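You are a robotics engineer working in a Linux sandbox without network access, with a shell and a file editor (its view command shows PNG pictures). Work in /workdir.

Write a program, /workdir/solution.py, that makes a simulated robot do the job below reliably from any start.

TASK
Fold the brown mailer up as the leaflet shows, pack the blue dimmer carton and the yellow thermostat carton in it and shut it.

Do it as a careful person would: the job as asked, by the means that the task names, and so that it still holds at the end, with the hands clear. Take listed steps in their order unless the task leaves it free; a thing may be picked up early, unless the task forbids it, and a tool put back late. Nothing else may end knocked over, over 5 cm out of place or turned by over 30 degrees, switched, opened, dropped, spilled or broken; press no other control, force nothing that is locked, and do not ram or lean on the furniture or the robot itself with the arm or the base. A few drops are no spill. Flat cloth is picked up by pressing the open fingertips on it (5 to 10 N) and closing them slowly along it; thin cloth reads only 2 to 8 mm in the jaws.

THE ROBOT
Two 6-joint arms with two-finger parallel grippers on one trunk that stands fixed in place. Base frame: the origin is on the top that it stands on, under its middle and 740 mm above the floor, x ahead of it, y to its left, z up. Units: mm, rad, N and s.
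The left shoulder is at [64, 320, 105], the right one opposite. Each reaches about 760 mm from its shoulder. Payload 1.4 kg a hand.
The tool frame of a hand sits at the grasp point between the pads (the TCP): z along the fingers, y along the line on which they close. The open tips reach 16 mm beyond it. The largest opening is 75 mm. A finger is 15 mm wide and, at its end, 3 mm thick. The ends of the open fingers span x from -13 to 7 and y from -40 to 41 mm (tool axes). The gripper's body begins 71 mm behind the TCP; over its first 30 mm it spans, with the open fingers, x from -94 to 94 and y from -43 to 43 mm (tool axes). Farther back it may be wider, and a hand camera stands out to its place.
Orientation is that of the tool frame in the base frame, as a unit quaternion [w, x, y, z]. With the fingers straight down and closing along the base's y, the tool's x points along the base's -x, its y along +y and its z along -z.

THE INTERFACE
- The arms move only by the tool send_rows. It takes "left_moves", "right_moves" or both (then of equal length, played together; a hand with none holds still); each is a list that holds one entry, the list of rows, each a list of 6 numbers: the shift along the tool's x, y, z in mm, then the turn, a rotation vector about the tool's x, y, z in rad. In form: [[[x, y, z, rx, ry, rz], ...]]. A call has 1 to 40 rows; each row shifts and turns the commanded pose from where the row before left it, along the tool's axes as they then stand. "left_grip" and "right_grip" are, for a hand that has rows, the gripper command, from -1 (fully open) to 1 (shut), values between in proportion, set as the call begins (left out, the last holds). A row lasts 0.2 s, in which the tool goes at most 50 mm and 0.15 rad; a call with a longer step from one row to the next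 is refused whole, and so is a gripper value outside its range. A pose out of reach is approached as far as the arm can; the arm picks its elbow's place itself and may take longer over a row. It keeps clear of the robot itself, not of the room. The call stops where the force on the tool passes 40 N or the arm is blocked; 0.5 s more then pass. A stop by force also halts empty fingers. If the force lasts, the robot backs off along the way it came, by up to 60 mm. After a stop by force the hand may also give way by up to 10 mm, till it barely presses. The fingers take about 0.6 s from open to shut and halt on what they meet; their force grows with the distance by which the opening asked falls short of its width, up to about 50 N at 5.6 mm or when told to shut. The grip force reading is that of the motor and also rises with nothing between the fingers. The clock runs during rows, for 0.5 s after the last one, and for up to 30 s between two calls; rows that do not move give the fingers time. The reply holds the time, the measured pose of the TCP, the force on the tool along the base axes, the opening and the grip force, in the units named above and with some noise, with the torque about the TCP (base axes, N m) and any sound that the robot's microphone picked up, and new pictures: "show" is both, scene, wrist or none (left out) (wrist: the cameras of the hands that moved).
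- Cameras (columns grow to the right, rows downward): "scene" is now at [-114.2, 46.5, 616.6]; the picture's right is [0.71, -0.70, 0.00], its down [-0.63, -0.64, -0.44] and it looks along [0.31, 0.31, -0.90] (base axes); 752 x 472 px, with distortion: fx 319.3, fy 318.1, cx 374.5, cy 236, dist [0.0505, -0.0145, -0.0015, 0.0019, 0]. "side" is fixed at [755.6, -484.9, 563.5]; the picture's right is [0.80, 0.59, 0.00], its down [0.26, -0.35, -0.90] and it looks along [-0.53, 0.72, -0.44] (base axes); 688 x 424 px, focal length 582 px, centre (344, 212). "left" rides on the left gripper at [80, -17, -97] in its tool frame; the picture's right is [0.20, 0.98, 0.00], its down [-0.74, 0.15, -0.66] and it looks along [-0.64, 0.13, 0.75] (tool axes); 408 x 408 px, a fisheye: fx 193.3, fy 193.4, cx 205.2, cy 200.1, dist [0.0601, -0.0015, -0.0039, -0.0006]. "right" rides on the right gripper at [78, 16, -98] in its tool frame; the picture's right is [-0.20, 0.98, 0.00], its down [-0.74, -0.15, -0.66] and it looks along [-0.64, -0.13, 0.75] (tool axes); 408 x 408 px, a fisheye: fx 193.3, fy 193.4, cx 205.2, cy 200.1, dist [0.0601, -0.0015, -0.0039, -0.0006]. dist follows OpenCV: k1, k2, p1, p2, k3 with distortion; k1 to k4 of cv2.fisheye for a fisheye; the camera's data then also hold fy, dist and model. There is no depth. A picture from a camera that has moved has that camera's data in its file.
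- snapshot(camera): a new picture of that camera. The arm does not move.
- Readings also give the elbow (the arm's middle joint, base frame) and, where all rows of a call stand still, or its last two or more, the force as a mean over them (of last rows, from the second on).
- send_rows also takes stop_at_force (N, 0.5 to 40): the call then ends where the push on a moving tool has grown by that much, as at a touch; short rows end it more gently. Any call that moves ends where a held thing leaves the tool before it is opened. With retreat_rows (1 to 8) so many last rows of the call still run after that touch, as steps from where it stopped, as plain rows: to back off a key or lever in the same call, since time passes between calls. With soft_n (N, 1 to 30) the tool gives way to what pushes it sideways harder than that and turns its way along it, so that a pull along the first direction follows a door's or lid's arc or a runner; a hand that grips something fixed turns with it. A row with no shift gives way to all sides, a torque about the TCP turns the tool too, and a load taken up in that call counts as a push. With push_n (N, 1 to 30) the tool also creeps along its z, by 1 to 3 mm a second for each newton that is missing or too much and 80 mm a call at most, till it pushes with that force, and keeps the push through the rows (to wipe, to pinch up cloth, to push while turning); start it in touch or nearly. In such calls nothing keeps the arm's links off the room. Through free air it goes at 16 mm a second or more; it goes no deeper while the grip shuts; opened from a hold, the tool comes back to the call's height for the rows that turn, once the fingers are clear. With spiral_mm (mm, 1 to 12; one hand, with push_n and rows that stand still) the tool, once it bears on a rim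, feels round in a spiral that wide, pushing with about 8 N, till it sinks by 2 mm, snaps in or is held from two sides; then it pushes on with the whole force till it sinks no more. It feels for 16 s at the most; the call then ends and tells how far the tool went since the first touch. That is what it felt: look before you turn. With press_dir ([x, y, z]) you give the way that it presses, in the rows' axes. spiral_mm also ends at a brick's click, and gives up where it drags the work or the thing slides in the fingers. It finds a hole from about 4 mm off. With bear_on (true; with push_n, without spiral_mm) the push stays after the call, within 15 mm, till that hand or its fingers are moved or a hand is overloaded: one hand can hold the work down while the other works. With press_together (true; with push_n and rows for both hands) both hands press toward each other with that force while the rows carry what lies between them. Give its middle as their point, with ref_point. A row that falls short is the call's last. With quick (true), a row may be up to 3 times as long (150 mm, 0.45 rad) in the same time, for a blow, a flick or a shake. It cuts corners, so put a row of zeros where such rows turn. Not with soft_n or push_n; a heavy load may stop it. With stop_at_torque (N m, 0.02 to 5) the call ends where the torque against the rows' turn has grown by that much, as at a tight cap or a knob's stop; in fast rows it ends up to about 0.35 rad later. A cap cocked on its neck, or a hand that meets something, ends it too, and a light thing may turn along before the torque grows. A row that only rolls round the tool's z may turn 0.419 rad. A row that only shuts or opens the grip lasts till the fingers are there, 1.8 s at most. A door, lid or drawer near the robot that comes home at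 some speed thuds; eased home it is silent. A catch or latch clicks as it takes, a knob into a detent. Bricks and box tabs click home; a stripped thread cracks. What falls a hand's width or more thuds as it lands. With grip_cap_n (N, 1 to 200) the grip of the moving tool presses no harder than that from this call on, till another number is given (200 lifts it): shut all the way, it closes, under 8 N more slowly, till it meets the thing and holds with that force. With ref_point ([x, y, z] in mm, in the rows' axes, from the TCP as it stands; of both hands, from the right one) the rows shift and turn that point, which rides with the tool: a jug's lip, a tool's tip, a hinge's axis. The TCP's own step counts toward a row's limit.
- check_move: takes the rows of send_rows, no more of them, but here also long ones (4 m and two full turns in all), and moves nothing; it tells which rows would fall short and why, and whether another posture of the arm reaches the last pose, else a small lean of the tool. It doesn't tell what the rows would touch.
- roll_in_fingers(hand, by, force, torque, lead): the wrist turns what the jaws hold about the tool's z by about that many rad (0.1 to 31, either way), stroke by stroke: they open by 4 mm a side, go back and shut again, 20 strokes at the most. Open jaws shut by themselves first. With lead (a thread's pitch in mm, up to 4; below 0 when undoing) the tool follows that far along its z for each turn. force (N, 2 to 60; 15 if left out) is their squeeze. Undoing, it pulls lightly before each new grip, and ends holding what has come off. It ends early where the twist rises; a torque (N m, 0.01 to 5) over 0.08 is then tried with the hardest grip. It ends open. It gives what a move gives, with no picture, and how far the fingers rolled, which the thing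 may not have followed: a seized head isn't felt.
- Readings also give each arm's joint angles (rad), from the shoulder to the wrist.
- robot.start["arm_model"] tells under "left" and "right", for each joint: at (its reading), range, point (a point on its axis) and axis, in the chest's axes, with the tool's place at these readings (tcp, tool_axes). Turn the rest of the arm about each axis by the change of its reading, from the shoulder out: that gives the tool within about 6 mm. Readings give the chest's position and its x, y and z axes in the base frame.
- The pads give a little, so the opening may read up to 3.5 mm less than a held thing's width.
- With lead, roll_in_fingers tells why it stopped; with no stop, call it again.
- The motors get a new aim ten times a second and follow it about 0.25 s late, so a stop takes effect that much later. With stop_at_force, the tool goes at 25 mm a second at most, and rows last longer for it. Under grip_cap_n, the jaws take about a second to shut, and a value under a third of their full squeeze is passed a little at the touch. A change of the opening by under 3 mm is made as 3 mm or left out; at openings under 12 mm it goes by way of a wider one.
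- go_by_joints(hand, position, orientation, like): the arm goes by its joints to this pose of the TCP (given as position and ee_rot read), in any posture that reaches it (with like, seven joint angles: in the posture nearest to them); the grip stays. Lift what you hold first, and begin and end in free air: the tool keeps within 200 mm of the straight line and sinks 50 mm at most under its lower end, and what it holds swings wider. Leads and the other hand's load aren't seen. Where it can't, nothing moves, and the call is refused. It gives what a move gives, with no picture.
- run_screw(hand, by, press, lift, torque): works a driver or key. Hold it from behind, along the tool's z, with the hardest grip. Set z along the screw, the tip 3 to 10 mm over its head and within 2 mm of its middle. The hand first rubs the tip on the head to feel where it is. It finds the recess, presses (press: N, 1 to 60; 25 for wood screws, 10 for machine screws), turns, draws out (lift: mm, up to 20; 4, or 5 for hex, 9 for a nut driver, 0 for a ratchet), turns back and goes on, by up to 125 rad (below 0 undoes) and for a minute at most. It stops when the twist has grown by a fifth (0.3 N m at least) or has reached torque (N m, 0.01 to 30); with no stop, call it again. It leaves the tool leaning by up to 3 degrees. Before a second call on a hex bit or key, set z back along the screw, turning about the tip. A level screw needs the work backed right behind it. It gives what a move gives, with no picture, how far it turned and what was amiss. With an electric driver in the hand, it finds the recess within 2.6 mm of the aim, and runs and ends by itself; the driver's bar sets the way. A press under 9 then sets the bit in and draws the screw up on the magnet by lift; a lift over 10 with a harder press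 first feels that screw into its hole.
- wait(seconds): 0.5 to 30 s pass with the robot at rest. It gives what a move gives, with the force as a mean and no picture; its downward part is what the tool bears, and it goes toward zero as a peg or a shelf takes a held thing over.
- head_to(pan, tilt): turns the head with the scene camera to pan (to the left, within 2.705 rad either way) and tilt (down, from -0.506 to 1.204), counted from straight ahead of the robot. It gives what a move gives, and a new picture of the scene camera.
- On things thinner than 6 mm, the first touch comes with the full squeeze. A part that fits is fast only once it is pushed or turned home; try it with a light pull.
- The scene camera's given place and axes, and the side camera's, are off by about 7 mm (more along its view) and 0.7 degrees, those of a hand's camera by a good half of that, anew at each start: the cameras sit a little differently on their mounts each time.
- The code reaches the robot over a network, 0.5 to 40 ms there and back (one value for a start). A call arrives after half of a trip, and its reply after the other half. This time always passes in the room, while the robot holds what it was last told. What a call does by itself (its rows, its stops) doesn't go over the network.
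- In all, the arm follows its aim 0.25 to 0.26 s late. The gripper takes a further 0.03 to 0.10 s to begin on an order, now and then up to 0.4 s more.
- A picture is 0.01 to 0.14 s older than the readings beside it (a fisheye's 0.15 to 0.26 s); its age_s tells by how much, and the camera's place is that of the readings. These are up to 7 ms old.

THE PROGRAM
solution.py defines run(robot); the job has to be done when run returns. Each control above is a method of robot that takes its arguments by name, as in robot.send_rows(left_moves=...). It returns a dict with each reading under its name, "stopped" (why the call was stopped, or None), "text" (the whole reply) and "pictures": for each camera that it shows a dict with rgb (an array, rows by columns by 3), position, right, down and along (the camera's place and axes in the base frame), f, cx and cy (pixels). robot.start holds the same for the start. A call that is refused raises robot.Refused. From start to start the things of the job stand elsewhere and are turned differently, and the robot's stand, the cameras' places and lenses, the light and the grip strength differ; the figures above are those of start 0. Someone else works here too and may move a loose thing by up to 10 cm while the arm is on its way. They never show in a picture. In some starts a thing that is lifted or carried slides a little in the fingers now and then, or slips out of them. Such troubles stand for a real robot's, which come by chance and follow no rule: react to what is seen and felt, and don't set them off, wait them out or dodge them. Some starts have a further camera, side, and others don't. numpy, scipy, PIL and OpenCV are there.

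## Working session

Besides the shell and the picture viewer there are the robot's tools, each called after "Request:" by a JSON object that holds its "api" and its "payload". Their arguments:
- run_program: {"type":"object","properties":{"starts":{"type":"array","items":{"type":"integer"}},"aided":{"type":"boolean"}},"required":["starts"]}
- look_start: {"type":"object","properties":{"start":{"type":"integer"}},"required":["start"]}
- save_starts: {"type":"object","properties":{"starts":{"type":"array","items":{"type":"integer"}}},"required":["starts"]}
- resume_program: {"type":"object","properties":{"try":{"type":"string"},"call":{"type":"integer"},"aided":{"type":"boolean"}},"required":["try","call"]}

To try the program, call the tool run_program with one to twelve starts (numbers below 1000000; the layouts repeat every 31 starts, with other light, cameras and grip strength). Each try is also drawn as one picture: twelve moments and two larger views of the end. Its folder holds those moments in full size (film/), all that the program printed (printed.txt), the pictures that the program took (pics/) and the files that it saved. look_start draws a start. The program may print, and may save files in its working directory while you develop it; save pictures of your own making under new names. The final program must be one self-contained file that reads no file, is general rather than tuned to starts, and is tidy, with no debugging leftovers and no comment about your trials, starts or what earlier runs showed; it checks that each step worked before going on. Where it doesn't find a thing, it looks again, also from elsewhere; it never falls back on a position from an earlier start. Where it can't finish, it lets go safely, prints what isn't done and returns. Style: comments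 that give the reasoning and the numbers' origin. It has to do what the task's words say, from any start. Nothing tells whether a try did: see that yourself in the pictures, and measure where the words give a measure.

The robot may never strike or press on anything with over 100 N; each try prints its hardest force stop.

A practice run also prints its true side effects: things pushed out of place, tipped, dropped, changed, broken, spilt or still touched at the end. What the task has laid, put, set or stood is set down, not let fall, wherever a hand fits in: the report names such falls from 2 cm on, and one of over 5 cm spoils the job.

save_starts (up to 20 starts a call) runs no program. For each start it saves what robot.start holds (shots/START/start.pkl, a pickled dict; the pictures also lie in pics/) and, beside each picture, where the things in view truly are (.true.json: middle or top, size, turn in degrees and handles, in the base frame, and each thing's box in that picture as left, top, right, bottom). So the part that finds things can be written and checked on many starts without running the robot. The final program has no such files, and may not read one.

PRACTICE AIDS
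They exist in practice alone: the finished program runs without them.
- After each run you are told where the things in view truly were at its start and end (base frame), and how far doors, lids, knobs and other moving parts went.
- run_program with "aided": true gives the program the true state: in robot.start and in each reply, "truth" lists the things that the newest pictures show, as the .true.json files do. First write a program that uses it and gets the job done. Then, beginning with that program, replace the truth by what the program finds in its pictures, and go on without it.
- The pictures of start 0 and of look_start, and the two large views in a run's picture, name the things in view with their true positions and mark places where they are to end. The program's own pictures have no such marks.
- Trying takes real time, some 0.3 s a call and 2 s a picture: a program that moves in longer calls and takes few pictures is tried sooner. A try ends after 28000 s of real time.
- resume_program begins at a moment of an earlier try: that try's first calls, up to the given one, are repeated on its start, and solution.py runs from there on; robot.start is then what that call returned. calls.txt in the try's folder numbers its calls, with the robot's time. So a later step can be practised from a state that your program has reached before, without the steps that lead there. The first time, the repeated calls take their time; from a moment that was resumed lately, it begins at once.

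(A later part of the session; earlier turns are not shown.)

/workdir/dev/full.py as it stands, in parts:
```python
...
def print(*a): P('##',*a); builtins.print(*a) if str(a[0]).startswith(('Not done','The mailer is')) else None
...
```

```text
truly, parts that move: brown mailer right front ear turns from 90 (shut) to 0 (open) degrees: -0 at the start, -70.5 to 158.6 on the way, 88.7 at the end; brown mailer front wall turns from 90 (shut) to 0 (open) degrees: 0 at the start, -0.1 to 159.5 on the way, 91.5 at the end; brown mailer right outer wall turns from 90 (shut) to 0 (open) degrees: -0 at the start, -1.7 to 90.5 on the way, 48.8 at the end; brown mailer right wall top turns from 90 (shut) to 0 (open) degrees: 0 at the start, -2 to 60.1 on the way, 33.1 at the end; brown mailer left front ear turns from 90 (shut) to 0 (open) degrees: -0 at the start, -72.9 to 149.2 on the way, 83.5 at the end; brown mailer right inner wall turns from 90 (shut) to 0 (open) degrees: 0 at the start, 0 to 139.1 on the way, 77.6 at the end; brown mailer left outer wall turns from 90 (shut) to 0 (open) degrees: -0 at the start, -0.2 to 42.2 on the way, 7.1 at the end; brown mailer right back ear turns from 90 (shut) to 0 (open) degrees: 0 at the start, -73 to 142.8 on the way, 87.5 at the end
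Not done: roll the right side wall over; roll the left side wall over; pack the blue dimmer carton; pack the yellow thermostat carton; fold the wings and the tuck; lower the lid; tuck the lid in; press the lid shut

start 56: the program ran to its end; ended at 1070 s after 465 calls; force stops 4, the hardest at 40 N; side effects: none; picture: runs/091_start56/film.png
truly, at the start (base frame, mm): brown mailer middle [231.0, 165.0, 2.0], turned 88.0 degrees; blue dimmer carton middle [104.0, 461.0, 19.0], turned 91.0 degrees; brown mailer inside top [227.0, 165.0, 3.0], turned 88.0 degrees; yellow thermostat carton middle [14.0, 459.0, 17.0], turned 91.0 degrees; brown mailer right front ear middle [324.0, 278.0, 2.0], turned to -0.0 degrees (shut 90.0, open 0.0); brown mailer front wall middle [322.0, 162.0, 2.0], turned to 0.0 degrees (shut 90.0, open 0.0); brown mailer right outer wall middle [236.0, 290.0, 2.0], turned to -0.0 degrees (shut 90.0, open 0.0); brown mailer right wall top middle [237.0, 325.0, 2.0], turned to 0.0 degrees (shut 90.0, open 0.0); brown mailer right inner wall middle [238.0, 359.0, 2.0], turned to 0.0 degrees (shut 90.0, open 0.0); brown mailer right back ear middle [146.0, 284.0, 2.0], turned to 0.0 degrees (shut 90.0, open 0.0); brown mailer left front ear middle [317.0, 46.0, 2.0], turned to -0.0 degrees (shut 90.0, open 0.0); brown mailer back wall middle [141.0, 168.0, 2.0], turned to -0.0 degrees (shut 90.0, open 0.0); brown mailer left outer wall middle [227.0, 40.0, 2.0], turned to -0.0 degrees (shut 90.0, open 0.0); brown mailer left inner wall middle [225.0, -29.0, 2.0], turned to 0.0 degrees (shut 90.0, open 0.0); brown mailer left wall top middle [226.0, 5.0, 2.0], turned to 0.0 degrees (shut 90.0, open 0.0); brown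 mailer right lid wing middle [55.0, 276.0, 2.0], turned to 0.0 degrees (shut 90.0, open 0.0)
truly, at the end (base frame, mm): brown mailer middle [296.0, 58.0, 2.0], turned -90.0 degrees; blue dimmer carton middle [104.0, 461.0, 19.0], turned 91.0 degrees; brown mailer inside top [300.0, 58.0, 3.0], turned -90.0 degrees; yellow thermostat carton middle [14.0, 459.0, 17.0], turned 91.0 degrees; order board middle [61.0, 460.0, 4.0], turned 91.0 degrees; brown mailer left wall top middle [296.0, 148.0, 65.0], turned to 77.8 degrees (shut 90.0, open 0.0); brown mailer left lid wing middle [357.0, 163.0, 123.0], turned to 1.2 degrees (shut 90.0, open 0.0); brown mailer left front ear middle [263.0, 148.0, 32.0], turned to 89.5 degrees (shut 90.0, open 0.0); brown mailer left outer wall middle [296.0, 151.0, 33.0], turned to 89.7 degrees (shut 90.0, open 0.0); brown mailer left inner wall middle [296.0, 144.0, 35.0], turned to 101.4 degrees (shut 90.0, open 0.0); brown mailer left back ear middle [329.0, 148.0, 32.0], turned to 89.5 degrees (shut 90.0, open 0.0); brown mailer right wall top middle [296.0, -77.0, 53.0], turned to 31.8 degrees (shut 90.0, open 0.0); brown mailer front wall middle [236.0, 58.0, 33.0], turned to 89.5 degrees (shut 90.0, open 0.0); brown mailer right inner wall middle [296.0, -48.0, 66.0], turned to 79.7 degrees (shut 90.0, open 0.0); brown mailer lid middle [358.0, 58.0, 122.0], turned to -0.2 degrees (shut 90.0, open 0.0); brown mailer right outer wall middle [296.0, -56.0, 26.0], turned to 49.7 degrees (shut 90.0, open 0.0)
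truly, parts that move: brown mailer right front ear turns from 90 (shut) to 0 (open) degrees: -0 at the start, -69.2 to 149.4 on the way, 86.3 at the end; brown mailer front wall turns from 90 (shut) to 0 (open) degrees: 0 at the start, 0 to 159.3 on the way, 89.5 at the end; brown mailer right outer wall turns from 90 (shut) to 0 (open) degrees: -0 at the start, -1.6 to 90.5 on the way, 49.7 at the end; brown mailer right wall top turns from 90 (shut) to 0 (open) degrees: 0 at the start, -0.1 to 60 on the way, 31.8 at the end; brown mailer right inner wall turns from 90 (shut) to 0 (open) degrees: 0 at the start, -0.1 to 137.9 on the way, 79.7 at the end; brown mailer right back ear turns from 90 (shut) to 0 (open) degrees: 0 at the start, -73.2 to 143.6 on the way, 85.6 at the end; brown mailer left front ear turns from 90 (shut) to 0 (open) degrees: -0 at the start, -72.2 to 153.7 on the way, 89.5 at the end; brown mailer back wall turns from 90 (shut) to 0 (open) degrees: -0 at the start, -0 to 161.2 on the way, 88.7 at the end
Not done: roll the right side wall over; pack the blue dimmer carton; pack the yellow thermostat carton; fold the wings and the tuck; lower the lid; tuck the lid in; press the lid shut

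start 34: the program ran to its end; ended at 1184 s after 498 calls; force stops 3, the hardest at 40 N; side effects: none; picture: runs/091_start34/film.png
truly, at the start (base frame, mm): brown mailer middle [200.0, -86.0, 2.0], turned 121.0 degrees; blue dimmer carton middle [177.0, 238.0, 19.0], turned -86.0 degrees; brown mailer inside top [197.0, -88.0, 3.0], turned 121.0 degrees; yellow thermostat carton middle [267.0, 244.0, 17.0], turned -86.0 degrees; brown mailer left inner wall middle [300.0, -253.0, 2.0], turned to 0.0 degrees (shut 90.0, open 0.0); brown mailer left wall top middle [282.0, -223.0, 2.0], turned to 0.0 degrees (shut 90.0, open 0.0); brown mailer left front ear middle [336.0, -140.0, 2.0], turned to -0.0 degrees (shut 90.0, open 0.0); brown mailer left outer wall middle [264.0, -194.0, 2.0], turned to -0.0 degrees (shut 90.0, open 0.0); order board middle [220.0, 241.0, 4.0], turned -86.0 degrees; brown mailer left back ear middle [183.0, -232.0, 2.0], turned to 0.0 degrees (shut 90.0, open 0.0); brown mailer front wall middle [278.0, -40.0, 2.0], turned to 0.0 degrees (shut 90.0, open 0.0); brown mailer right front ear middle [218.0, 59.0, 2.0], turned to -0.0 degrees (shut 90.0, open 0.0); brown mailer left lid wing middle [99.0, -269.0, 2.0], turned to 0.0 degrees (shut 90.0, open 0.0); brown mailer back wall middle [122.0, -132.0, 2.0], turned to -0.0 degrees (shut 90.0, open 0.0); brown mailer right inner wall middle [101.0, 81.0, 2.0], turned to 0.0 degrees (shut 90.0, open 0.0); brown mailer right wall top middle [119.0, 51.0, 2.0], turned to 0.0 degrees (shut 90.0, open 0.0)
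truly, at the end (base frame, mm): brown mailer middle [292.0, -9.0, 2.0], turned -109.0 degrees; blue dimmer carton middle [177.0, 238.0, 19.0], turned -86.0 degrees; brown mailer inside top [296.0, -10.0, 3.0], turned -109.0 degrees; yellow thermostat carton middle [267.0, 244.0, 17.0], turned -86.0 degrees; order board middle [220.0, 241.0, 4.0], turned -86.0 degrees; brown mailer right inner wall middle [238.0, -163.0, 51.0], turned to 6.6 degrees (shut 90.0, open 0.0); brown mailer right wall top middle [241.0, -156.0, 18.0], turned to 58.9 degrees (shut 90.0, open 0.0); brown mailer right lid wing middle [314.0, -128.0, 123.0], turned to -0.6 degrees (shut 90.0, open 0.0); brown mailer right outer wall middle [251.0, -126.0, 8.0], turned to 12.0 degrees (shut 90.0, open 0.0); brown mailer left wall top middle [337.0, 118.0, 53.0], turned to 29.2 degrees (shut 90.0, open 0.0); brown mailer right back ear middle [292.0, -108.0, 32.0], turned to 81.4 degrees (shut 90.0, open 0.0); brown mailer right front ear middle [231.0, -85.0, 31.0], turned to 85.5 degrees (shut 90.0, open 0.0); brown mailer left inner wall middle [327.0, 91.0, 66.0], turned to 83.4 degrees (shut 90.0, open 0.0); brown mailer left front ear middle [292.0, 88.0, 31.0], turned to 87.8 degrees (shut 90.0, open 0.0); brown mailer left outer wall middle [330.0, 99.0, 26.0], turned to 50.3 degrees (shut 90.0, open 0.0); brown mailer left lid wing middle [384.0, 71.0, 123.0], turned to -1.4 degrees (shut 90.0, open 0.0)
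truly, parts that move: brown mailer left inner wall turns from 90 (shut) to 0 (open) degrees: 0 at the start, 0 to 144 on the way, 83.4 at the end; brown mailer left wall top turns from 90 (shut) to 0 (open) degrees: 0 at the start, -13.7 to 59.9 on the way, 29.2 at the end; brown mailer left front ear turns from 90 (shut) to 0 (open) degrees: -0 at the start, -67.9 to 151.7 on the way, 87.8 at the end; brown mailer left outer wall turns from 90 (shut) to 0 (open) degrees: -0 at the start, -0.1 to 90.5 on the way, 50.3 at the end; brown mailer left back ear turns from 90 (shut) to 0 (open) degrees: 0 at the start, -72.3 to 157 on the way, 87.8 at the end; brown mailer front wall turns from 90 (shut) to 0 (open) degrees: 0 at the start, 0 to 159.3 on the way, 91.3 at the end; brown mailer right front ear turns from 90 (shut) to 0 (open) degrees: -0 at the start, -72.3 to 152.7 on the way, 85.5 at the end; brown mailer left lid wing turns from 90 (shut) to 0 (open) degrees: 0 at the start, -1.7 to 1.1 on the way, -1.4 at the end
Not done: roll the left side wall over; roll the right side wall over; pack the blue dimmer carton; pack the yellow thermostat carton; fold the wings and the tuck; lower the lid; tuck the lid in; press the lid shut

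start 35: the program ran to its end; ended at 1142 s after 479 calls; force stops 2, the hardest at 40 N; side effects: none; picture: runs/091_start35/film.png
truly, at the start (base frame, mm): brown mailer middle [177.0, -83.0, 2.0], turned 110.0 degrees; blue dimmer carton middle [276.0, 244.0, 19.0], turned 122.0 degrees; brown mailer inside top [173.0, -84.0, 3.0], turned 110.0 degrees; yellow thermostat carton middle [200.0, 197.0, 17.0], turned 122.0 degrees; brown mailer left inner wall middle [242.0, -265.0, 2.0], turned to 0.0 degrees (shut 90.0, open 0.0); brown mailer left front ear middle [300.0, -162.0, 2.0], turned to -0.0 degrees (shut 90.0, open 0.0); order board middle [240.0, 221.0, 4.0], turned 122.0 degrees; brown mailer left wall top middle [230.0, -233.0, 2.0], turned to 0.0 degrees (shut 90.0, open 0.0); brown mailer left outer wall middle [218.0, -200.0, 2.0], turned to -0.0 degrees (shut 90.0, open 0.0); brown mailer left back ear middle [132.0, -222.0, 2.0], turned to 0.0 degrees (shut 90.0, open 0.0); brown mailer front wall middle [262.0, -52.0, 2.0], turned to 0.0 degrees (shut 90.0, open 0.0); brown mailer right front ear middle [222.0, 57.0, 2.0], turned to -0.0 degrees (shut 90.0, open 0.0); brown mailer right inner wall middle [112.0, 100.0, 2.0], turned to 0.0 degrees (shut 90.0, open 0.0); brown mailer right wall top middle [123.0, 68.0, 2.0], turned to 0.0 degrees (shut 90.0, open 0.0); brown mailer back wall middle [91.0, -113.0, 2.0], turned to -0.0 degrees (shut 90.0, open 0.0); brown mailer left lid wing middle [42.0, -242.0, 2.0], turned to 0.0 degrees (shut 90.0, open 0.0)
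truly, at the end (base frame, mm): brown mailer middle [342.0, -85.0, 2.0], turned -91.0 degrees; blue dimmer carton middle [276.0, 244.0, 19.0], turned 122.0 degrees; brown mailer inside top [346.0, -85.0, 3.0], turned -91.0 degrees; yellow thermostat carton middle [200.0, 197.0, 17.0], turned 122.0 degrees; brown mailer right inner wall middle [339.0, -259.0, 41.0], turned to 25.7 degrees (shut 90.0, open 0.0); order board middle [240.0, 221.0, 4.0], turned 122.0 degrees; brown mailer right wall top middle [339.0, -244.0, 11.0], turned to 33.0 degrees (shut 90.0, open 0.0); brown mailer right outer wall middle [340.0, -210.0, 5.0], turned to 6.7 degrees (shut 90.0, open 0.0); brown mailer right front ear middle [308.0, -177.0, 31.0], turned to 84.9 degrees (shut 90.0, open 0.0); brown mailer right lid wing middle [402.0, -192.0, 123.0], turned to -0.5 degrees (shut 90.0, open 0.0); brown mailer right back ear middle [374.0, -179.0, 32.0], turned to 82.3 degrees (shut 90.0, open 0.0); brown mailer front wall middle [284.0, -84.0, 33.0], turned to 91.2 degrees (shut 90.0, open 0.0); brown mailer lid middle [404.0, -86.0, 122.0], turned to -0.8 degrees (shut 90.0, open 0.0); brown mailer tuck flap middle [407.0, -86.0, 207.0], turned to -0.4 degrees (shut 90.0, open 0.0); brown mailer back wall middle [402.0, -86.0, 33.0], turned to 89.0 degrees (shut 90.0, open 0.0); brown mailer left wall top middle [344.0, 49.0, 53.0], turned to 32.2 degrees (shut 90.0, open 0.0)
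truly, parts that move: brown mailer left inner wall turns from 90 (shut) to 0 (open) degrees: 0 at the start, 0 to 138.6 on the way, 78.1 at the end; brown mailer left front ear turns from 90 (shut) to 0 (open) degrees: -0 at the start, -66.6 to 154.5 on the way, 87.8 at the end; brown mailer left wall top turns from 90 (shut) to 0 (open) degrees: 0 at the start, 0 to 60.2 on the way, 32.2 at the end; brown mailer left outer wall turns from 90 (shut) to 0 (open) degrees: -0 at the start, -0.4 to 90.5 on the way, 50 at the end; brown mailer left back ear turns from 90 (shut) to 0 (open) degrees: 0 at the start, -74.5 to 145.4 on the way, 85.9 at the end; brown mailer front wall turns from 90 (shut) to 0 (open) degrees: 0 at the start, 0 to 159.1 on the way, 91.2 at the end; brown mailer right front ear turns from 90 (shut) to 0 (open) degrees: -0 at the start, -71.7 to 151.7 on the way, 84.9 at the end; brown mailer right inner wall turns from 90 (shut) to 0 (open) degrees: 0 at the start, -0.1 to 57.4 on the way, 25.7 at the end
Not done: roll the left side wall over; roll the right side wall over; pack the blue dimmer carton; pack the yellow thermostat carton; fold the wings and the tuck; lower the lid; tuck the lid in; press the lid shut

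start 5: the program ran to its end; ended at 477 s after 214 calls; force stops 0; side effects: none; picture: runs/091_start5/film.png
truly, at the start (base frame, mm): brown mailer middle [211.0, 176.0, 2.0], turned 97.0 degrees; blue dimmer carton middle [249.0, 595.0, 19.0], turned 123.0 degrees; brown mailer inside top [207.0, 175.0, 3.0], turned 97.0 degrees; yellow thermostat carton middle [173.0, 546.0, 17.0], turned 123.0 degrees; brown mailer right front ear middle [284.0, 302.0, 2.0], turned to -0.0 degrees (shut 90.0, open 0.0); brown mailer front wall middle [300.0, 187.0, 2.0], turned to 0.0 degrees (shut 90.0, open 0.0); brown mailer right outer wall middle [195.0, 300.0, 2.0], turned to -0.0 degrees (shut 90.0, open 0.0); brown mailer right wall top middle [191.0, 335.0, 2.0], turned to 0.0 degrees (shut 90.0, open 0.0); brown mailer right inner wall middle [186.0, 369.0, 2.0], turned to 0.0 degrees (shut 90.0, open 0.0); brown mailer left front ear middle [314.0, 72.0, 2.0], turned to -0.0 degrees (shut 90.0, open 0.0); brown mailer right back ear middle [108.0, 280.0, 2.0], turned to 0.0 degrees (shut 90.0, open 0.0); brown mailer left outer wall middle [226.0, 52.0, 2.0], turned to -0.0 degrees (shut 90.0, open 0.0); brown mailer back wall middle [121.0, 165.0, 2.0], turned to -0.0 degrees (shut 90.0, open 0.0); brown mailer left wall top middle [231.0, 17.0, 2.0], turned to 0.0 degrees (shut 90.0, open 0.0); brown mailer left inner wall middle [235.0, -17.0, 2.0], turned to 0.0 degrees (shut 90.0, open 0.0); order board middle [212.0, 571.0, 4.0], turned 123.0 degrees
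truly, at the end (base frame, mm): brown mailer middle [301.0, -48.0, 3.0], turned -165.0 degrees; blue dimmer carton middle [249.0, 595.0, 19.0], turned 123.0 degrees; brown mailer inside top [302.0, -52.0, 4.0], turned -165.0 degrees; yellow thermostat carton middle [173.0, 546.0, 17.0], turned 123.0 degrees; brown mailer right lid wing middle [246.0, -249.0, 3.0], turned to 0.2 degrees (shut 90.0, open 0.0); brown mailer tuck flap middle [370.0, -303.0, 4.0], turned to 0.6 degrees (shut 90.0, open 0.0); order board middle [212.0, 571.0, 4.0], turned 123.0 degrees; brown mailer lid middle [348.0, -221.0, 3.0], turned to -1.1 degrees (shut 90.0, open 0.0); brown mailer right back ear middle [212.0, -164.0, 2.0], turned to 0.3 degrees (shut 90.0, open 0.0); brown mailer back wall middle [325.0, -135.0, 2.0], turned to 2.7 degrees (shut 90.0, open 0.0); brown mailer left lid wing middle [450.0, -194.0, 3.0], turned to 0.2 degrees (shut 90.0, open 0.0); brown mailer right wall top middle [147.0, -90.0, 3.0], turned to -0.1 degrees (shut 90.0, open 0.0); brown mailer right outer wall middle [180.0, -81.0, 3.0], turned to 0.1 degrees (shut 90.0, open 0.0); brown mailer right inner wall middle [114.0, -99.0, 3.0], turned to -0.1 degrees (shut 90.0, open 0.0); brown mailer front wall middle [279.0, 33.0, 23.0], turned to 35.2 degrees (shut 90.0, open 0.0); brown mailer left back ear middle [436.0, -104.0, 2.0], turned to 0.6 degrees (shut 90.0, open 0.0)
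truly, parts that move: brown mailer right front ear turns from 90 (shut) to 0 (open) degrees: -0 at the start, -0.2 to 0.1 on the way, -0.1 at the end; brown mailer front wall turns from 90 (shut) to 0 (open) degrees: 0 at the start, -1.3 to 66.5 on the way, 35.2 at the end; brown mailer right outer wall turns from 90 (shut) to 0 (open) degrees: -0 at the start, -0 to 1 on the way, 0.1 at the end; brown mailer right wall top turns from 90 (shut) to 0 (open) degrees: 0 at the start, -0.8 to 0 on the way, -0.1 at the end; brown mailer right inner wall turns from 90 (shut) to 0 (open) degrees: 0 at the start, -0.4 to 0 on the way, -0.1 at the end; brown mailer left front ear turns from 90 (shut) to 0 (open) degrees: -0 at the start, -0 to 0.4 on the way, 0 at the end; brown mailer right back ear turns from 90 (shut) to 0 (open) degrees: 0 at the start, 0 to 0.4 on the way, 0.3 at the end; brown mailer left outer wall turns from 90 (shut) to 0 (open) degrees: -0 at the start, -0 to 1.8 on the way, 0.1 at the end
Not done: raise the back wall; raise the front wall; fold the left ears in; fold the right ears in; crease the left side wall; crease the right side wall; roll the left side wall over; roll the right side wall over; pack the blue dimmer carton; pack the yellow thermostat carton; fold the wings and the tuck; lower the lid; tuck the lid in; press the lid shut

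start 38: the program ran to its end; ended at 1051 s after 443 calls; force stops 5, the hardest at 40 N; side effects: none; picture: runs/091_start38/film.png
truly, at the start (base frame, mm): brown mailer middle [251.0, 238.0, 2.0], turned 75.0 degrees; blue dimmer carton middle [264.0, 589.0, 19.0], turned 120.0 degrees; brown mailer inside top [247.0, 239.0, 3.0], turned 75.0 degrees; yellow thermostat carton middle [186.0, 544.0, 17.0], turned 120.0 degrees; brown mailer right front ear middle [368.0, 326.0, 2.0], turned to -0.0 degrees (shut 90.0, open 0.0); brown mailer front wall middle [338.0, 214.0, 2.0], turned to 0.0 degrees (shut 90.0, open 0.0); brown mailer right outer wall middle [284.0, 358.0, 2.0], turned to -0.0 degrees (shut 90.0, open 0.0); brown mailer right wall top middle [294.0, 392.0, 2.0], turned to 0.0 degrees (shut 90.0, open 0.0); brown mailer right inner wall middle [303.0, 425.0, 2.0], turned to 0.0 degrees (shut 90.0, open 0.0); brown mailer left front ear middle [306.0, 102.0, 2.0], turned to -0.0 degrees (shut 90.0, open 0.0); brown mailer right back ear middle [196.0, 374.0, 2.0], turned to 0.0 degrees (shut 90.0, open 0.0); brown mailer back wall middle [164.0, 262.0, 2.0], turned to -0.0 degrees (shut 90.0, open 0.0); brown mailer left outer wall middle [218.0, 117.0, 2.0], turned to -0.0 degrees (shut 90.0, open 0.0); brown mailer left wall top middle [208.0, 84.0, 2.0], turned to 0.0 degrees (shut 90.0, open 0.0); brown mailer left back ear middle [134.0, 150.0, 2.0], turned to 0.0 degrees (shut 90.0, open 0.0); brown mailer right lid wing middle [105.0, 387.0, 2.0], turned to 0.0 degrees (shut 90.0, open 0.0)
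truly, at the end (base frame, mm): brown mailer middle [282.0, 10.0, 2.0], turned -99.0 degrees; blue dimmer carton middle [264.0, 589.0, 19.0], turned 120.0 degrees; brown mailer inside top [286.0, 9.0, 3.0], turned -99.0 degrees; yellow thermostat carton middle [186.0, 544.0, 17.0], turned 120.0 degrees; order board middle [227.0, 567.0, 4.0], turned 120.0 degrees; brown mailer left inner wall middle [308.0, 179.0, 45.0], turned to 59.7 degrees (shut 90.0, open 0.0); brown mailer right inner wall middle [257.0, -155.0, 41.0], turned to 73.2 degrees (shut 90.0, open 0.0); brown mailer left wall top middle [307.0, 167.0, 14.0], turned to 1.6 degrees (shut 90.0, open 0.0); brown mailer right wall top middle [258.0, -147.0, 10.0], turned to 1.2 degrees (shut 90.0, open 0.0); brown mailer left outer wall middle [301.0, 133.0, 8.0], turned to 11.1 degrees (shut 90.0, open 0.0); brown mailer left front ear middle [263.0, 106.0, 32.0], turned to 85.2 degrees (shut 90.0, open 0.0); brown mailer right outer wall middle [263.0, -113.0, 6.0], turned to 7.5 degrees (shut 90.0, open 0.0); brown mailer right lid wing middle [325.0, -103.0, 123.0], turned to -0.5 degrees (shut 90.0, open 0.0); brown mailer left lid wing middle [358.0, 105.0, 123.0], turned to -0.8 degrees (shut 90.0, open 0.0); brown mailer left back ear middle [329.0, 97.0, 32.0], turned to 83.4 degrees (shut 90.0, open 0.0); brown mailer right back ear middle [301.0, -88.0, 32.0], turned to 80.0 degrees (shut 90.0, open 0.0)
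truly, parts that move: brown mailer right front ear turns from 90 (shut) to 0 (open) degrees: -0 at the start, -67.4 to 151.6 on the way, 85 at the end; brown mailer front wall turns from 90 (shut) to 0 (open) degrees: 0 at the start, 0 to 159.4 on the way, 88.8 at the end; brown mailer right outer wall turns from 90 (shut) to 0 (open) degrees: -0 at the start, -0.1 to 41.8 on the way, 7.5 at the end; brown mailer right wall top turns from 90 (shut) to 0 (open) degrees: 0 at the start, -1.7 to 13.4 on the way, 1.2 at the end; brown mailer right inner wall turns from 90 (shut) to 0 (open) degrees: 0 at the start, -0.1 to 129.3 on the way, 73.2 at the end; brown mailer left front ear turns from 90 (shut) to 0 (open) degrees: -0 at the start, -72.6 to 154.1 on the way, 85.2 at the end; brown mailer right back ear turns from 90 (shut) to 0 (open) degrees: 0 at the start, -73.6 to 142.4 on the way, 80 at the end; brown mailer back wall turns from 90 (shut) to 0 (open) degrees: -0 at the start, -0 to 161.3 on the way, 90.3 at the end
Not done: roll the left side wall over; roll the right side wall over; pack the blue dimmer carton; pack the yellow thermostat carton; fold the wings and the tuck; lower the lid; tuck the lid in; press the lid shut

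start 23: the program ran to its end; ended at 1079 s after 442 calls; force stops 2, the hardest at 40 N; side effects: none; picture: runs/091_start23/film.png
truly, at the start (base frame, mm): brown mailer middle [261.0, -120.0, 2.0], turned 70.0 degrees; blue dimmer carton middle [240.0, 269.0, 19.0], turned 167.0 degrees; brown mailer inside top [257.0, -119.0, 3.0], turned 70.0 degrees; yellow thermostat carton middle [220.0, 181.0, 17.0], turned 167.0 degrees; brown mailer left front ear middle [306.0, -259.0, 2.0], turned to -0.0 degrees (shut 90.0, open 0.0); brown mailer front wall middle [346.0, -150.0, 2.0], turned to 0.0 degrees (shut 90.0, open 0.0); order board middle [231.0, 227.0, 4.0], turned 167.0 degrees; brown mailer left outer wall middle [219.0, -238.0, 2.0], turned to -0.0 degrees (shut 90.0, open 0.0); brown mailer left wall top middle [207.0, -271.0, 2.0], turned to 0.0 degrees (shut 90.0, open 0.0); brown mailer left inner wall middle [196.0, -303.0, 2.0], turned to 0.0 degrees (shut 90.0, open 0.0); brown mailer right inner wall middle [325.0, 63.0, 2.0], turned to 0.0 degrees (shut 90.0, open 0.0); brown mailer right front ear middle [383.0, -40.0, 2.0], turned to -0.0 degrees (shut 90.0, open 0.0); brown mailer right wall top middle [314.0, 31.0, 2.0], turned to 0.0 degrees (shut 90.0, open 0.0); brown mailer left back ear middle [138.0, -200.0, 2.0], turned to 0.0 degrees (shut 90.0, open 0.0); brown mailer back wall middle [175.0, -90.0, 2.0], turned to -0.0 degrees (shut 90.0, open 0.0); brown mailer right outer wall middle [302.0, -2.0, 2.0], turned to -0.0 degrees (shut 90.0, open 0.0)
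truly, at the end (base frame, mm): brown mailer middle [334.0, -65.0, 2.0], turned -91.0 degrees; blue dimmer carton middle [240.0, 269.0, 19.0], turned 167.0 degrees; brown mailer inside top [338.0, -65.0, 3.0], turned -91.0 degrees; yellow thermostat carton middle [220.0, 181.0, 17.0], turned 167.0 degrees; order board middle [231.0, 227.0, 4.0], turned 167.0 degrees; brown mailer right inner wall middle [331.0, -229.0, 50.0], turned to 8.7 degrees (shut 90.0, open 0.0); brown mailer right wall top middle [332.0, -221.0, 17.0], turned to 57.8 degrees (shut 90.0, open 0.0); brown mailer right outer wall middle [332.0, -189.0, 7.0], turned to 10.7 degrees (shut 90.0, open 0.0); brown mailer right front ear middle [300.0, -157.0, 31.0], turned to 84.4 degrees (shut 90.0, open 0.0); brown mailer right lid wing middle [390.0, -171.0, 123.0], turned to 0.9 degrees (shut 90.0, open 0.0); brown mailer right back ear middle [365.0, -160.0, 31.0], turned to 80.4 degrees (shut 90.0, open 0.0); brown mailer front wall middle [275.0, -64.0, 33.0], turned to 91.6 degrees (shut 90.0, open 0.0); brown mailer left wall top middle [335.0, 69.0, 54.0], turned to 35.4 degrees (shut 90.0, open 0.0); brown mailer lid middle [392.0, -66.0, 122.0], turned to -0.6 degrees (shut 90.0, open 0.0); brown mailer tuck flap middle [392.0, -66.0, 207.0], turned to -0.9 degrees (shut 90.0, open 0.0); brown mailer left outer wall middle [335.0, 49.0, 26.0], turned to 50.6 degrees (shut 90.0, open 0.0)
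truly, parts that move: brown mailer left front ear turns from 90 (shut) to 0 (open) degrees: -0 at the start, -68.6 to 155.5 on the way, 88.1 at the end; brown mailer front wall turns from 90 (shut) to 0 (open) degrees: 0 at the start, 0 to 158.2 on the way, 91.6 at the end; brown mailer left outer wall turns from 90 (shut) to 0 (open) degrees: -0 at the start, -0.3 to 90.6 on the way, 50.6 at the end; brown mailer left wall top turns from 90 (shut) to 0 (open) degrees: 0 at the start, 0 to 64.5 on the way, 35.4 at the end; brown mailer left inner wall turns from 90 (shut) to 0 (open) degrees: 0 at the start, 0 to 137.9 on the way, 79.6 at the end; brown mailer right inner wall turns from 90 (shut) to 0 (open) degrees: 0 at the start, 0 to 39.7 on the way, 8.7 at the end; brown mailer right front ear turns from 90 (shut) to 0 (open) degrees: -0 at the start, -68.8 to 150.5 on the way, 84.4 at the end; brown mailer right wall top turns from 90 (shut) to 0 (open) degrees: 0 at the start, -0.1 to 126.5 on the way, 57.8 at the end
Not done: roll the left side wall over; roll the right side wall over; pack the blue dimmer carton; pack the yellow thermostat carton; fold the wings and the tuck; lower the lid; tuck the lid in; press the lid shut

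start 14: the program ran to its end; ended at 1117 s after 494 calls; force stops 4, the hardest at 40 N; side effects: none; picture: runs/091_start14/film.png
truly, at the start (base frame, mm): brown mailer middle [229.0, 222.0, 2.0], turned 94.0 degrees; blue dimmer carton middle [-5.0, 542.0, 19.0], turned -92.0 degrees; brown mailer inside top [225.0, 222.0, 3.0], turned 94.0 degrees; yellow thermostat carton middle [84.0, 539.0, 17.0], turned -92.0 degrees; brown mailer right front ear middle [309.0, 344.0, 2.0], turned to -0.0 degrees (shut 90.0, open 0.0); brown mailer front wall middle [319.0, 228.0, 2.0], turned to 0.0 degrees (shut 90.0, open 0.0); brown mailer right outer wall middle [220.0, 347.0, 2.0], turned to -0.0 degrees (shut 90.0, open 0.0); brown mailer left front ear middle [326.0, 113.0, 2.0], turned to -0.0 degrees (shut 90.0, open 0.0); brown mailer right wall top middle [217.0, 381.0, 2.0], turned to 0.0 degrees (shut 90.0, open 0.0); brown mailer right inner wall middle [215.0, 416.0, 2.0], turned to 0.0 degrees (shut 90.0, open 0.0); brown mailer left outer wall middle [238.0, 97.0, 2.0], turned to -0.0 degrees (shut 90.0, open 0.0); brown mailer right back ear middle [131.0, 331.0, 2.0], turned to 0.0 degrees (shut 90.0, open 0.0); brown mailer back wall middle [138.0, 215.0, 2.0], turned to -0.0 degrees (shut 90.0, open 0.0); brown mailer left wall top middle [240.0, 63.0, 2.0], turned to 0.0 degrees (shut 90.0, open 0.0); brown mailer left inner wall middle [243.0, 28.0, 2.0], turned to 0.0 degrees (shut 90.0, open 0.0); brown mailer left back ear middle [148.0, 100.0, 2.0], turned to 0.0 degrees (shut 90.0, open 0.0)
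truly, at the end (base frame, mm): brown mailer middle [306.0, 62.0, 2.0], turned -90.0 degrees; blue dimmer carton middle [-5.0, 542.0, 19.0], turned -92.0 degrees; brown mailer inside top [310.0, 62.0, 3.0], turned -90.0 degrees; yellow thermostat carton middle [84.0, 539.0, 17.0], turned -92.0 degrees; brown mailer left inner wall middle [307.0, 234.0, 40.0], turned to 60.7 degrees (shut 90.0, open 0.0); brown mailer left wall top middle [307.0, 221.0, 10.0], turned to 3.7 degrees (shut 90.0, open 0.0); brown mailer left outer wall middle [307.0, 186.0, 5.0], turned to 7.0 degrees (shut 90.0, open 0.0); order board middle [37.0, 541.0, 4.0], turned -92.0 degrees; brown mailer left front ear middle [274.0, 153.0, 31.0], turned to 86.4 degrees (shut 90.0, open 0.0); brown mailer left lid wing middle [367.0, 167.0, 123.0], turned to 7.0 degrees (shut 90.0, open 0.0); brown mailer left back ear middle [341.0, 157.0, 32.0], turned to 76.6 degrees (shut 90.0, open 0.0); brown mailer right wall top middle [306.0, -73.0, 53.0], turned to 32.0 degrees (shut 90.0, open 0.0); brown mailer front wall middle [248.0, 62.0, 33.0], turned to 90.8 degrees (shut 90.0, open 0.0); brown mailer right inner wall middle [306.0, -44.0, 67.0], turned to 78.8 degrees (shut 90.0, open 0.0); brown mailer right outer wall middle [306.0, -52.0, 26.0], turned to 49.9 degrees (shut 90.0, open 0.0); brown mailer lid middle [370.0, 61.0, 122.0], turned to -0.8 degrees (shut 90.0, open 0.0)
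truly, parts that move: brown mailer right front ear turns from 90 (shut) to 0 (open) degrees: -0 at the start, -64.8 to 153 on the way, 87.4 at the end; brown mailer front wall turns from 90 (shut) to 0 (open) degrees: 0 at the start, 0 to 157.2 on the way, 90.8 at the end; brown mailer right outer wall turns from 90 (shut) to 0 (open) degrees: -0 at the start, -0.1 to 90.5 on the way, 49.9 at the end; brown mailer left front ear turns from 90 (shut) to 0 (open) degrees: -0 at the start, -64.8 to 154 on the way, 86.4 at the end; brown mailer right wall top turns from 90 (shut) to 0 (open) degrees: 0 at the start, -1.5 to 60 on the way, 32 at the end; brown mailer right inner wall turns from 90 (shut) to 0 (open) degrees: 0 at the start, 0 to 138.4 on the way, 78.8 at the end; brown mailer left outer wall turns from 90 (shut) to 0 (open) degrees: -0 at the start, -1.6 to 41.5 on the way, 7 at the end; brown mailer right back ear turns from 90 (shut) to 0 (open) degrees: 0 at the start, -70.5 to 140.8 on the way, 85.3 at the end
Not done: roll the right side wall over; roll the left side wall over; pack the blue dimmer carton; pack the yellow thermostat carton; fold the wings and the tuck; lower the lid; tuck the lid in; press the lid shut

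start 46: the program ran to its end; ended at 1512 s after 588 calls; force stops 6, the hardest at 40 N; side effects: none; picture: runs/091_start46/film.png
truly, at the start (base frame, mm): brown mailer middle [178.0, -177.0, 2.0], turned 59.0 degrees; blue dimmer carton middle [385.0, 104.0, 19.0], turned -125.0 degrees; brown mailer inside top [175.0, -175.0, 3.0], turned 59.0 degrees; yellow thermostat carton middle [458.0, 52.0, 17.0], turned -125.0 degrees; order board middle [420.0, 79.0, 4.0], turned -125.0 degrees; brown mailer front wall middle [255.0, -224.0, 2.0], turned to 0.0 degrees (shut 90.0, open 0.0); brown mailer right front ear middle [315.0, -125.0, 2.0], turned to -0.0 degrees (shut 90.0, open 0.0); brown mailer left front ear middle [194.0, -323.0, 2.0], turned to -0.0 degrees (shut 90.0, open 0.0); brown mailer right inner wall middle [279.0, -12.0, 2.0], turned to 0.0 degrees (shut 90.0, open 0.0); brown mailer right outer wall middle [243.0, -71.0, 2.0], turned to -0.0 degrees (shut 90.0, open 0.0); brown mailer left outer wall middle [113.0, -284.0, 2.0], turned to -0.0 degrees (shut 90.0, open 0.0); brown mailer right wall top middle [261.0, -41.0, 2.0], turned to 0.0 degrees (shut 90.0, open 0.0); brown mailer left wall top middle [95.0, -314.0, 2.0], turned to 0.0 degrees (shut 90.0, open 0.0); brown mailer left inner wall middle [77.0, -343.0, 2.0], turned to 0.0 degrees (shut 90.0, open 0.0); brown mailer back wall middle [101.0, -130.0, 2.0], turned to -0.0 degrees (shut 90.0, open 0.0); brown mailer right back ear middle [163.0, -32.0, 2.0], turned to 0.0 degrees (shut 90.0, open 0.0)
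truly, at the end (base frame, mm): brown mailer middle [299.0, -118.0, 2.0], turned -70.0 degrees; blue dimmer carton middle [385.0, 105.0, 19.0], turned -124.0 degrees; brown mailer inside top [303.0, -117.0, 3.0], turned -70.0 degrees; yellow thermostat carton middle [458.0, 52.0, 17.0], turned -125.0 degrees; brown mailer right inner wall middle [351.0, -264.0, 51.0], turned to 13.9 degrees (shut 90.0, open 0.0); brown mailer right wall top middle [351.0, -265.0, 17.0], turned to 68.1 degrees (shut 90.0, open 0.0); brown mailer right front ear middle [300.0, -216.0, 31.0], turned to 84.6 degrees (shut 90.0, open 0.0); brown mailer right outer wall middle [341.0, -235.0, 8.0], turned to 11.1 degrees (shut 90.0, open 0.0); brown mailer right back ear middle [367.0, -195.0, 35.0], turned to 77.9 degrees (shut 90.0, open 0.0); brown mailer right lid wing middle [397.0, -193.0, 123.0], turned to 23.3 degrees (shut 90.0, open 0.0); brown mailer front wall middle [244.0, -138.0, 33.0], turned to 91.6 degrees (shut 90.0, open 0.0); brown mailer lid middle [371.0, -92.0, 121.0], turned to -0.6 degrees (shut 90.0, open 0.0); brown mailer back wall middle [359.0, -97.0, 33.0], turned to 82.0 degrees (shut 90.0, open 0.0); brown mailer tuck flap middle [383.0, -88.0, 205.0], turned to -0.8 degrees (shut 90.0, open 0.0); brown mailer left inner wall middle [241.0, 44.0, 45.0], turned to 25.1 degrees (shut 90.0, open 0.0); brown mailer left front ear middle [238.0, -41.0, 31.0], turned to 83.9 degrees (shut 90.0, open 0.0)
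truly, parts that move: brown mailer front wall turns from 90 (shut) to 0 (open) degrees: 0 at the start, 0 to 159.2 on the way, 91.6 at the end; brown mailer right front ear turns from 90 (shut) to 0 (open) degrees: -0 at the start, -72 to 148.2 on the way, 84.6 at the end; brown mailer left front ear turns from 90 (shut) to 0 (open) degrees: -0 at the start, -69.5 to 150.1 on the way, 83.9 at the end; brown mailer right inner wall turns from 90 (shut) to 0 (open) degrees: 0 at the start, -0.1 to 38.2 on the way, 13.9 at the end; brown mailer right outer wall turns from 90 (shut) to 0 (open) degrees: -0 at the start, -2.1 to 43.6 on the way, 11.1 at the end; brown mailer left outer wall turns from 90 (shut) to 0 (open) degrees: -0 at the start, -10.4 to 42.5 on the way, 9.5 at the end; brown mailer right wall top turns from 90 (shut) to 0 (open) degrees: 0 at the start, -0.3 to 120.6 on the way, 68.1 at the end; brown mailer left wall top turns from 90 (shut) to 0 (open) degrees: 0 at the start, -0.7 to 65.7 on the way, 33.9 at the end
Not done: roll the left side wall over; roll the right side wall over; pack the blue dimmer carton; pack the yellow thermostat carton; fold the wings and the tuck; lower the lid; tuck the lid in; press the lid shut

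start 2: the program ran to its end; ended at 1365 s after 601 calls; force stops 5, the hardest at 40 N; side effects: none; picture: runs/091_start2/film.png
truly, at the start (base frame, mm): brown mailer middle [145.0, -9.0, 2.0], turned -97.0 degrees; blue dimmer carton middle [310.0, -353.0, 19.0], turned 162.0 degrees; brown mailer inside top [149.0, -9.0, 3.0], turned -97.0 degrees; yellow thermostat carton middle [282.0, -438.0, 17.0], turned 162.0 degrees; order board middle [297.0, -394.0, 4.0], turned 162.0 degrees; brown mailer left lid wing middle [336.0, 75.0, 2.0], turned to 0.0 degrees (shut 90.0, open 0.0); brown mailer left back ear middle [247.0, 96.0, 2.0], turned to 0.0 degrees (shut 90.0, open 0.0); brown mailer left inner wall middle [168.0, 184.0, 2.0], turned to 0.0 degrees (shut 90.0, open 0.0); brown mailer left wall top middle [164.0, 150.0, 2.0], turned to 0.0 degrees (shut 90.0, open 0.0); brown mailer left outer wall middle [160.0, 115.0, 2.0], turned to -0.0 degrees (shut 90.0, open 0.0); mailer leaflet middle [540.0, -6.0, 133.0], turned -98.0 degrees; left module board middle [338.0, 262.0, -217.0], turned -90.0 degrees; white switch module middle [288.0, 378.0, -200.0], turned -90.0 degrees; brown mailer lid middle [324.0, -30.0, 2.0], turned to -0.0 degrees (shut 90.0, open 0.0); brown mailer tuck flap middle [408.0, -39.0, 2.0], turned to -0.0 degrees (shut 90.0, open 0.0); brown mailer right inner wall middle [123.0, -202.0, 2.0], turned to 0.0 degrees (shut 90.0, open 0.0)
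truly, at the end (base frame, mm): brown mailer middle [313.0, 21.0, 2.0], turned -100.0 degrees; blue dimmer carton middle [310.0, -353.0, 19.0], turned 162.0 degrees; brown mailer inside top [317.0, 20.0, 3.0], turned -100.0 degrees; yellow thermostat carton middle [282.0, -438.0, 17.0], turned 162.0 degrees; order board middle [297.0, -394.0, 4.0], turned 162.0 degrees; brown mailer left inner wall middle [341.0, 189.0, 39.0], turned to 66.2 degrees (shut 90.0, open 0.0); brown mailer left wall top middle [339.0, 178.0, 9.0], turned to 1.5 degrees (shut 90.0, open 0.0); brown mailer right wall top middle [287.0, -133.0, 23.0], turned to 40.4 degrees (shut 90.0, open 0.0); brown mailer right inner wall middle [289.0, -118.0, 53.0], turned to 63.7 degrees (shut 90.0, open 0.0); brown mailer left outer wall middle [333.0, 144.0, 5.0], turned to 6.4 degrees (shut 90.0, open 0.0); brown mailer left front ear middle [293.0, 118.0, 34.0], turned to 82.7 degrees (shut 90.0, open 0.0); brown mailer right outer wall middle [292.0, -101.0, 11.0], turned to 17.5 degrees (shut 90.0, open 0.0); brown mailer left lid wing middle [395.0, 114.0, 122.0], turned to -0.0 degrees (shut 90.0, open 0.0); brown mailer right lid wing middle [360.0, -94.0, 122.0], turned to -0.3 degrees (shut 90.0, open 0.0); brown mailer left back ear middle [363.0, 108.0, 33.0], turned to 79.0 degrees (shut 90.0, open 0.0); white switch module middle [288.0, 378.0, -200.0], turned -90.0 degrees
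truly, parts that move: brown mailer left lid wing turns from 90 (shut) to 0 (open) degrees: 0 at the start, -6.5 to 9.3 on the way, -0 at the end; brown mailer left back ear turns from 90 (shut) to 0 (open) degrees: 0 at the start, -52.5 to 141.4 on the way, 79 at the end; brown mailer left inner wall turns from 90 (shut) to 0 (open) degrees: 0 at the start, -0.1 to 116.9 on the way, 66.2 at the end; brown mailer left wall top turns from 90 (shut) to 0 (open) degrees: 0 at the start, -1.1 to 13.9 on the way, 1.5 at the end; brown mailer left outer wall turns from 90 (shut) to 0 (open) degrees: -0 at the start, -0.1 to 41.1 on the way, 6.4 at the end; brown mailer lid turns from 90 (shut) to 0 (open) degrees: -0 at the start, -4.9 to 8.7 on the way, -0.4 at the end; brown mailer tuck flap turns from 90 (shut) to 0 (open) degrees: -0 at the start, -1.2 to 2.2 on the way, -0.7 at the end; brown mailer right inner wall turns from 90 (shut) to 0 (open) degrees: 0 at the start, 0 to 112.8 on the way, 63.7 at the end
Not done: roll the right side wall over; roll the left side wall over; pack the blue dimmer carton; pack the yellow thermostat carton; fold the wings and the tuck; lower the lid; tuck the lid in; press the lid shut
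```

```bash
cd /workdir; for s in 39 42 56 34 35 38 23 14 46 2; do echo "--- $s"; grep "deep:\|twisted:\|pushed over:" runs/091_start$s/out.txt | python3 -c "
import sys,re
for l in sys.stdin:
    l=l.strip(); hs=re.findall(r' ([lr]) \[([^]]*)\] e\[([^]]*)\] F\[([^]]*)\] w(\d+)',l)
    h=max(hs,key=lambda h:abs(float(h[1].split()[0]))); p=[float(x) for x in h[1].split()]; sd='r' if p[0]>0 else 'l'
    A=dict(re.findall(r'(\w+)=(-?\d+)',l)); r=((abs(p[0])-93.3)**2+(p[2]-1.5)**2)**.5
    print(l.split(':')[0][:10].ljust(11),sd,'p',*[round(x) for x in p],f'r{r:.0f}','e',*[round(float(x)) for x in h[2].split()],'w'+h[4],'| o',A.get(sd+'ow'),'t',A.get(sd+'wt'),'i',A.get(sd+'iw'))
"; done
```

```text
--- 39
--- 42
--- 56
--- 34
--- 35
--- 38
--- 23
--- 14
--- 46
--- 2
```

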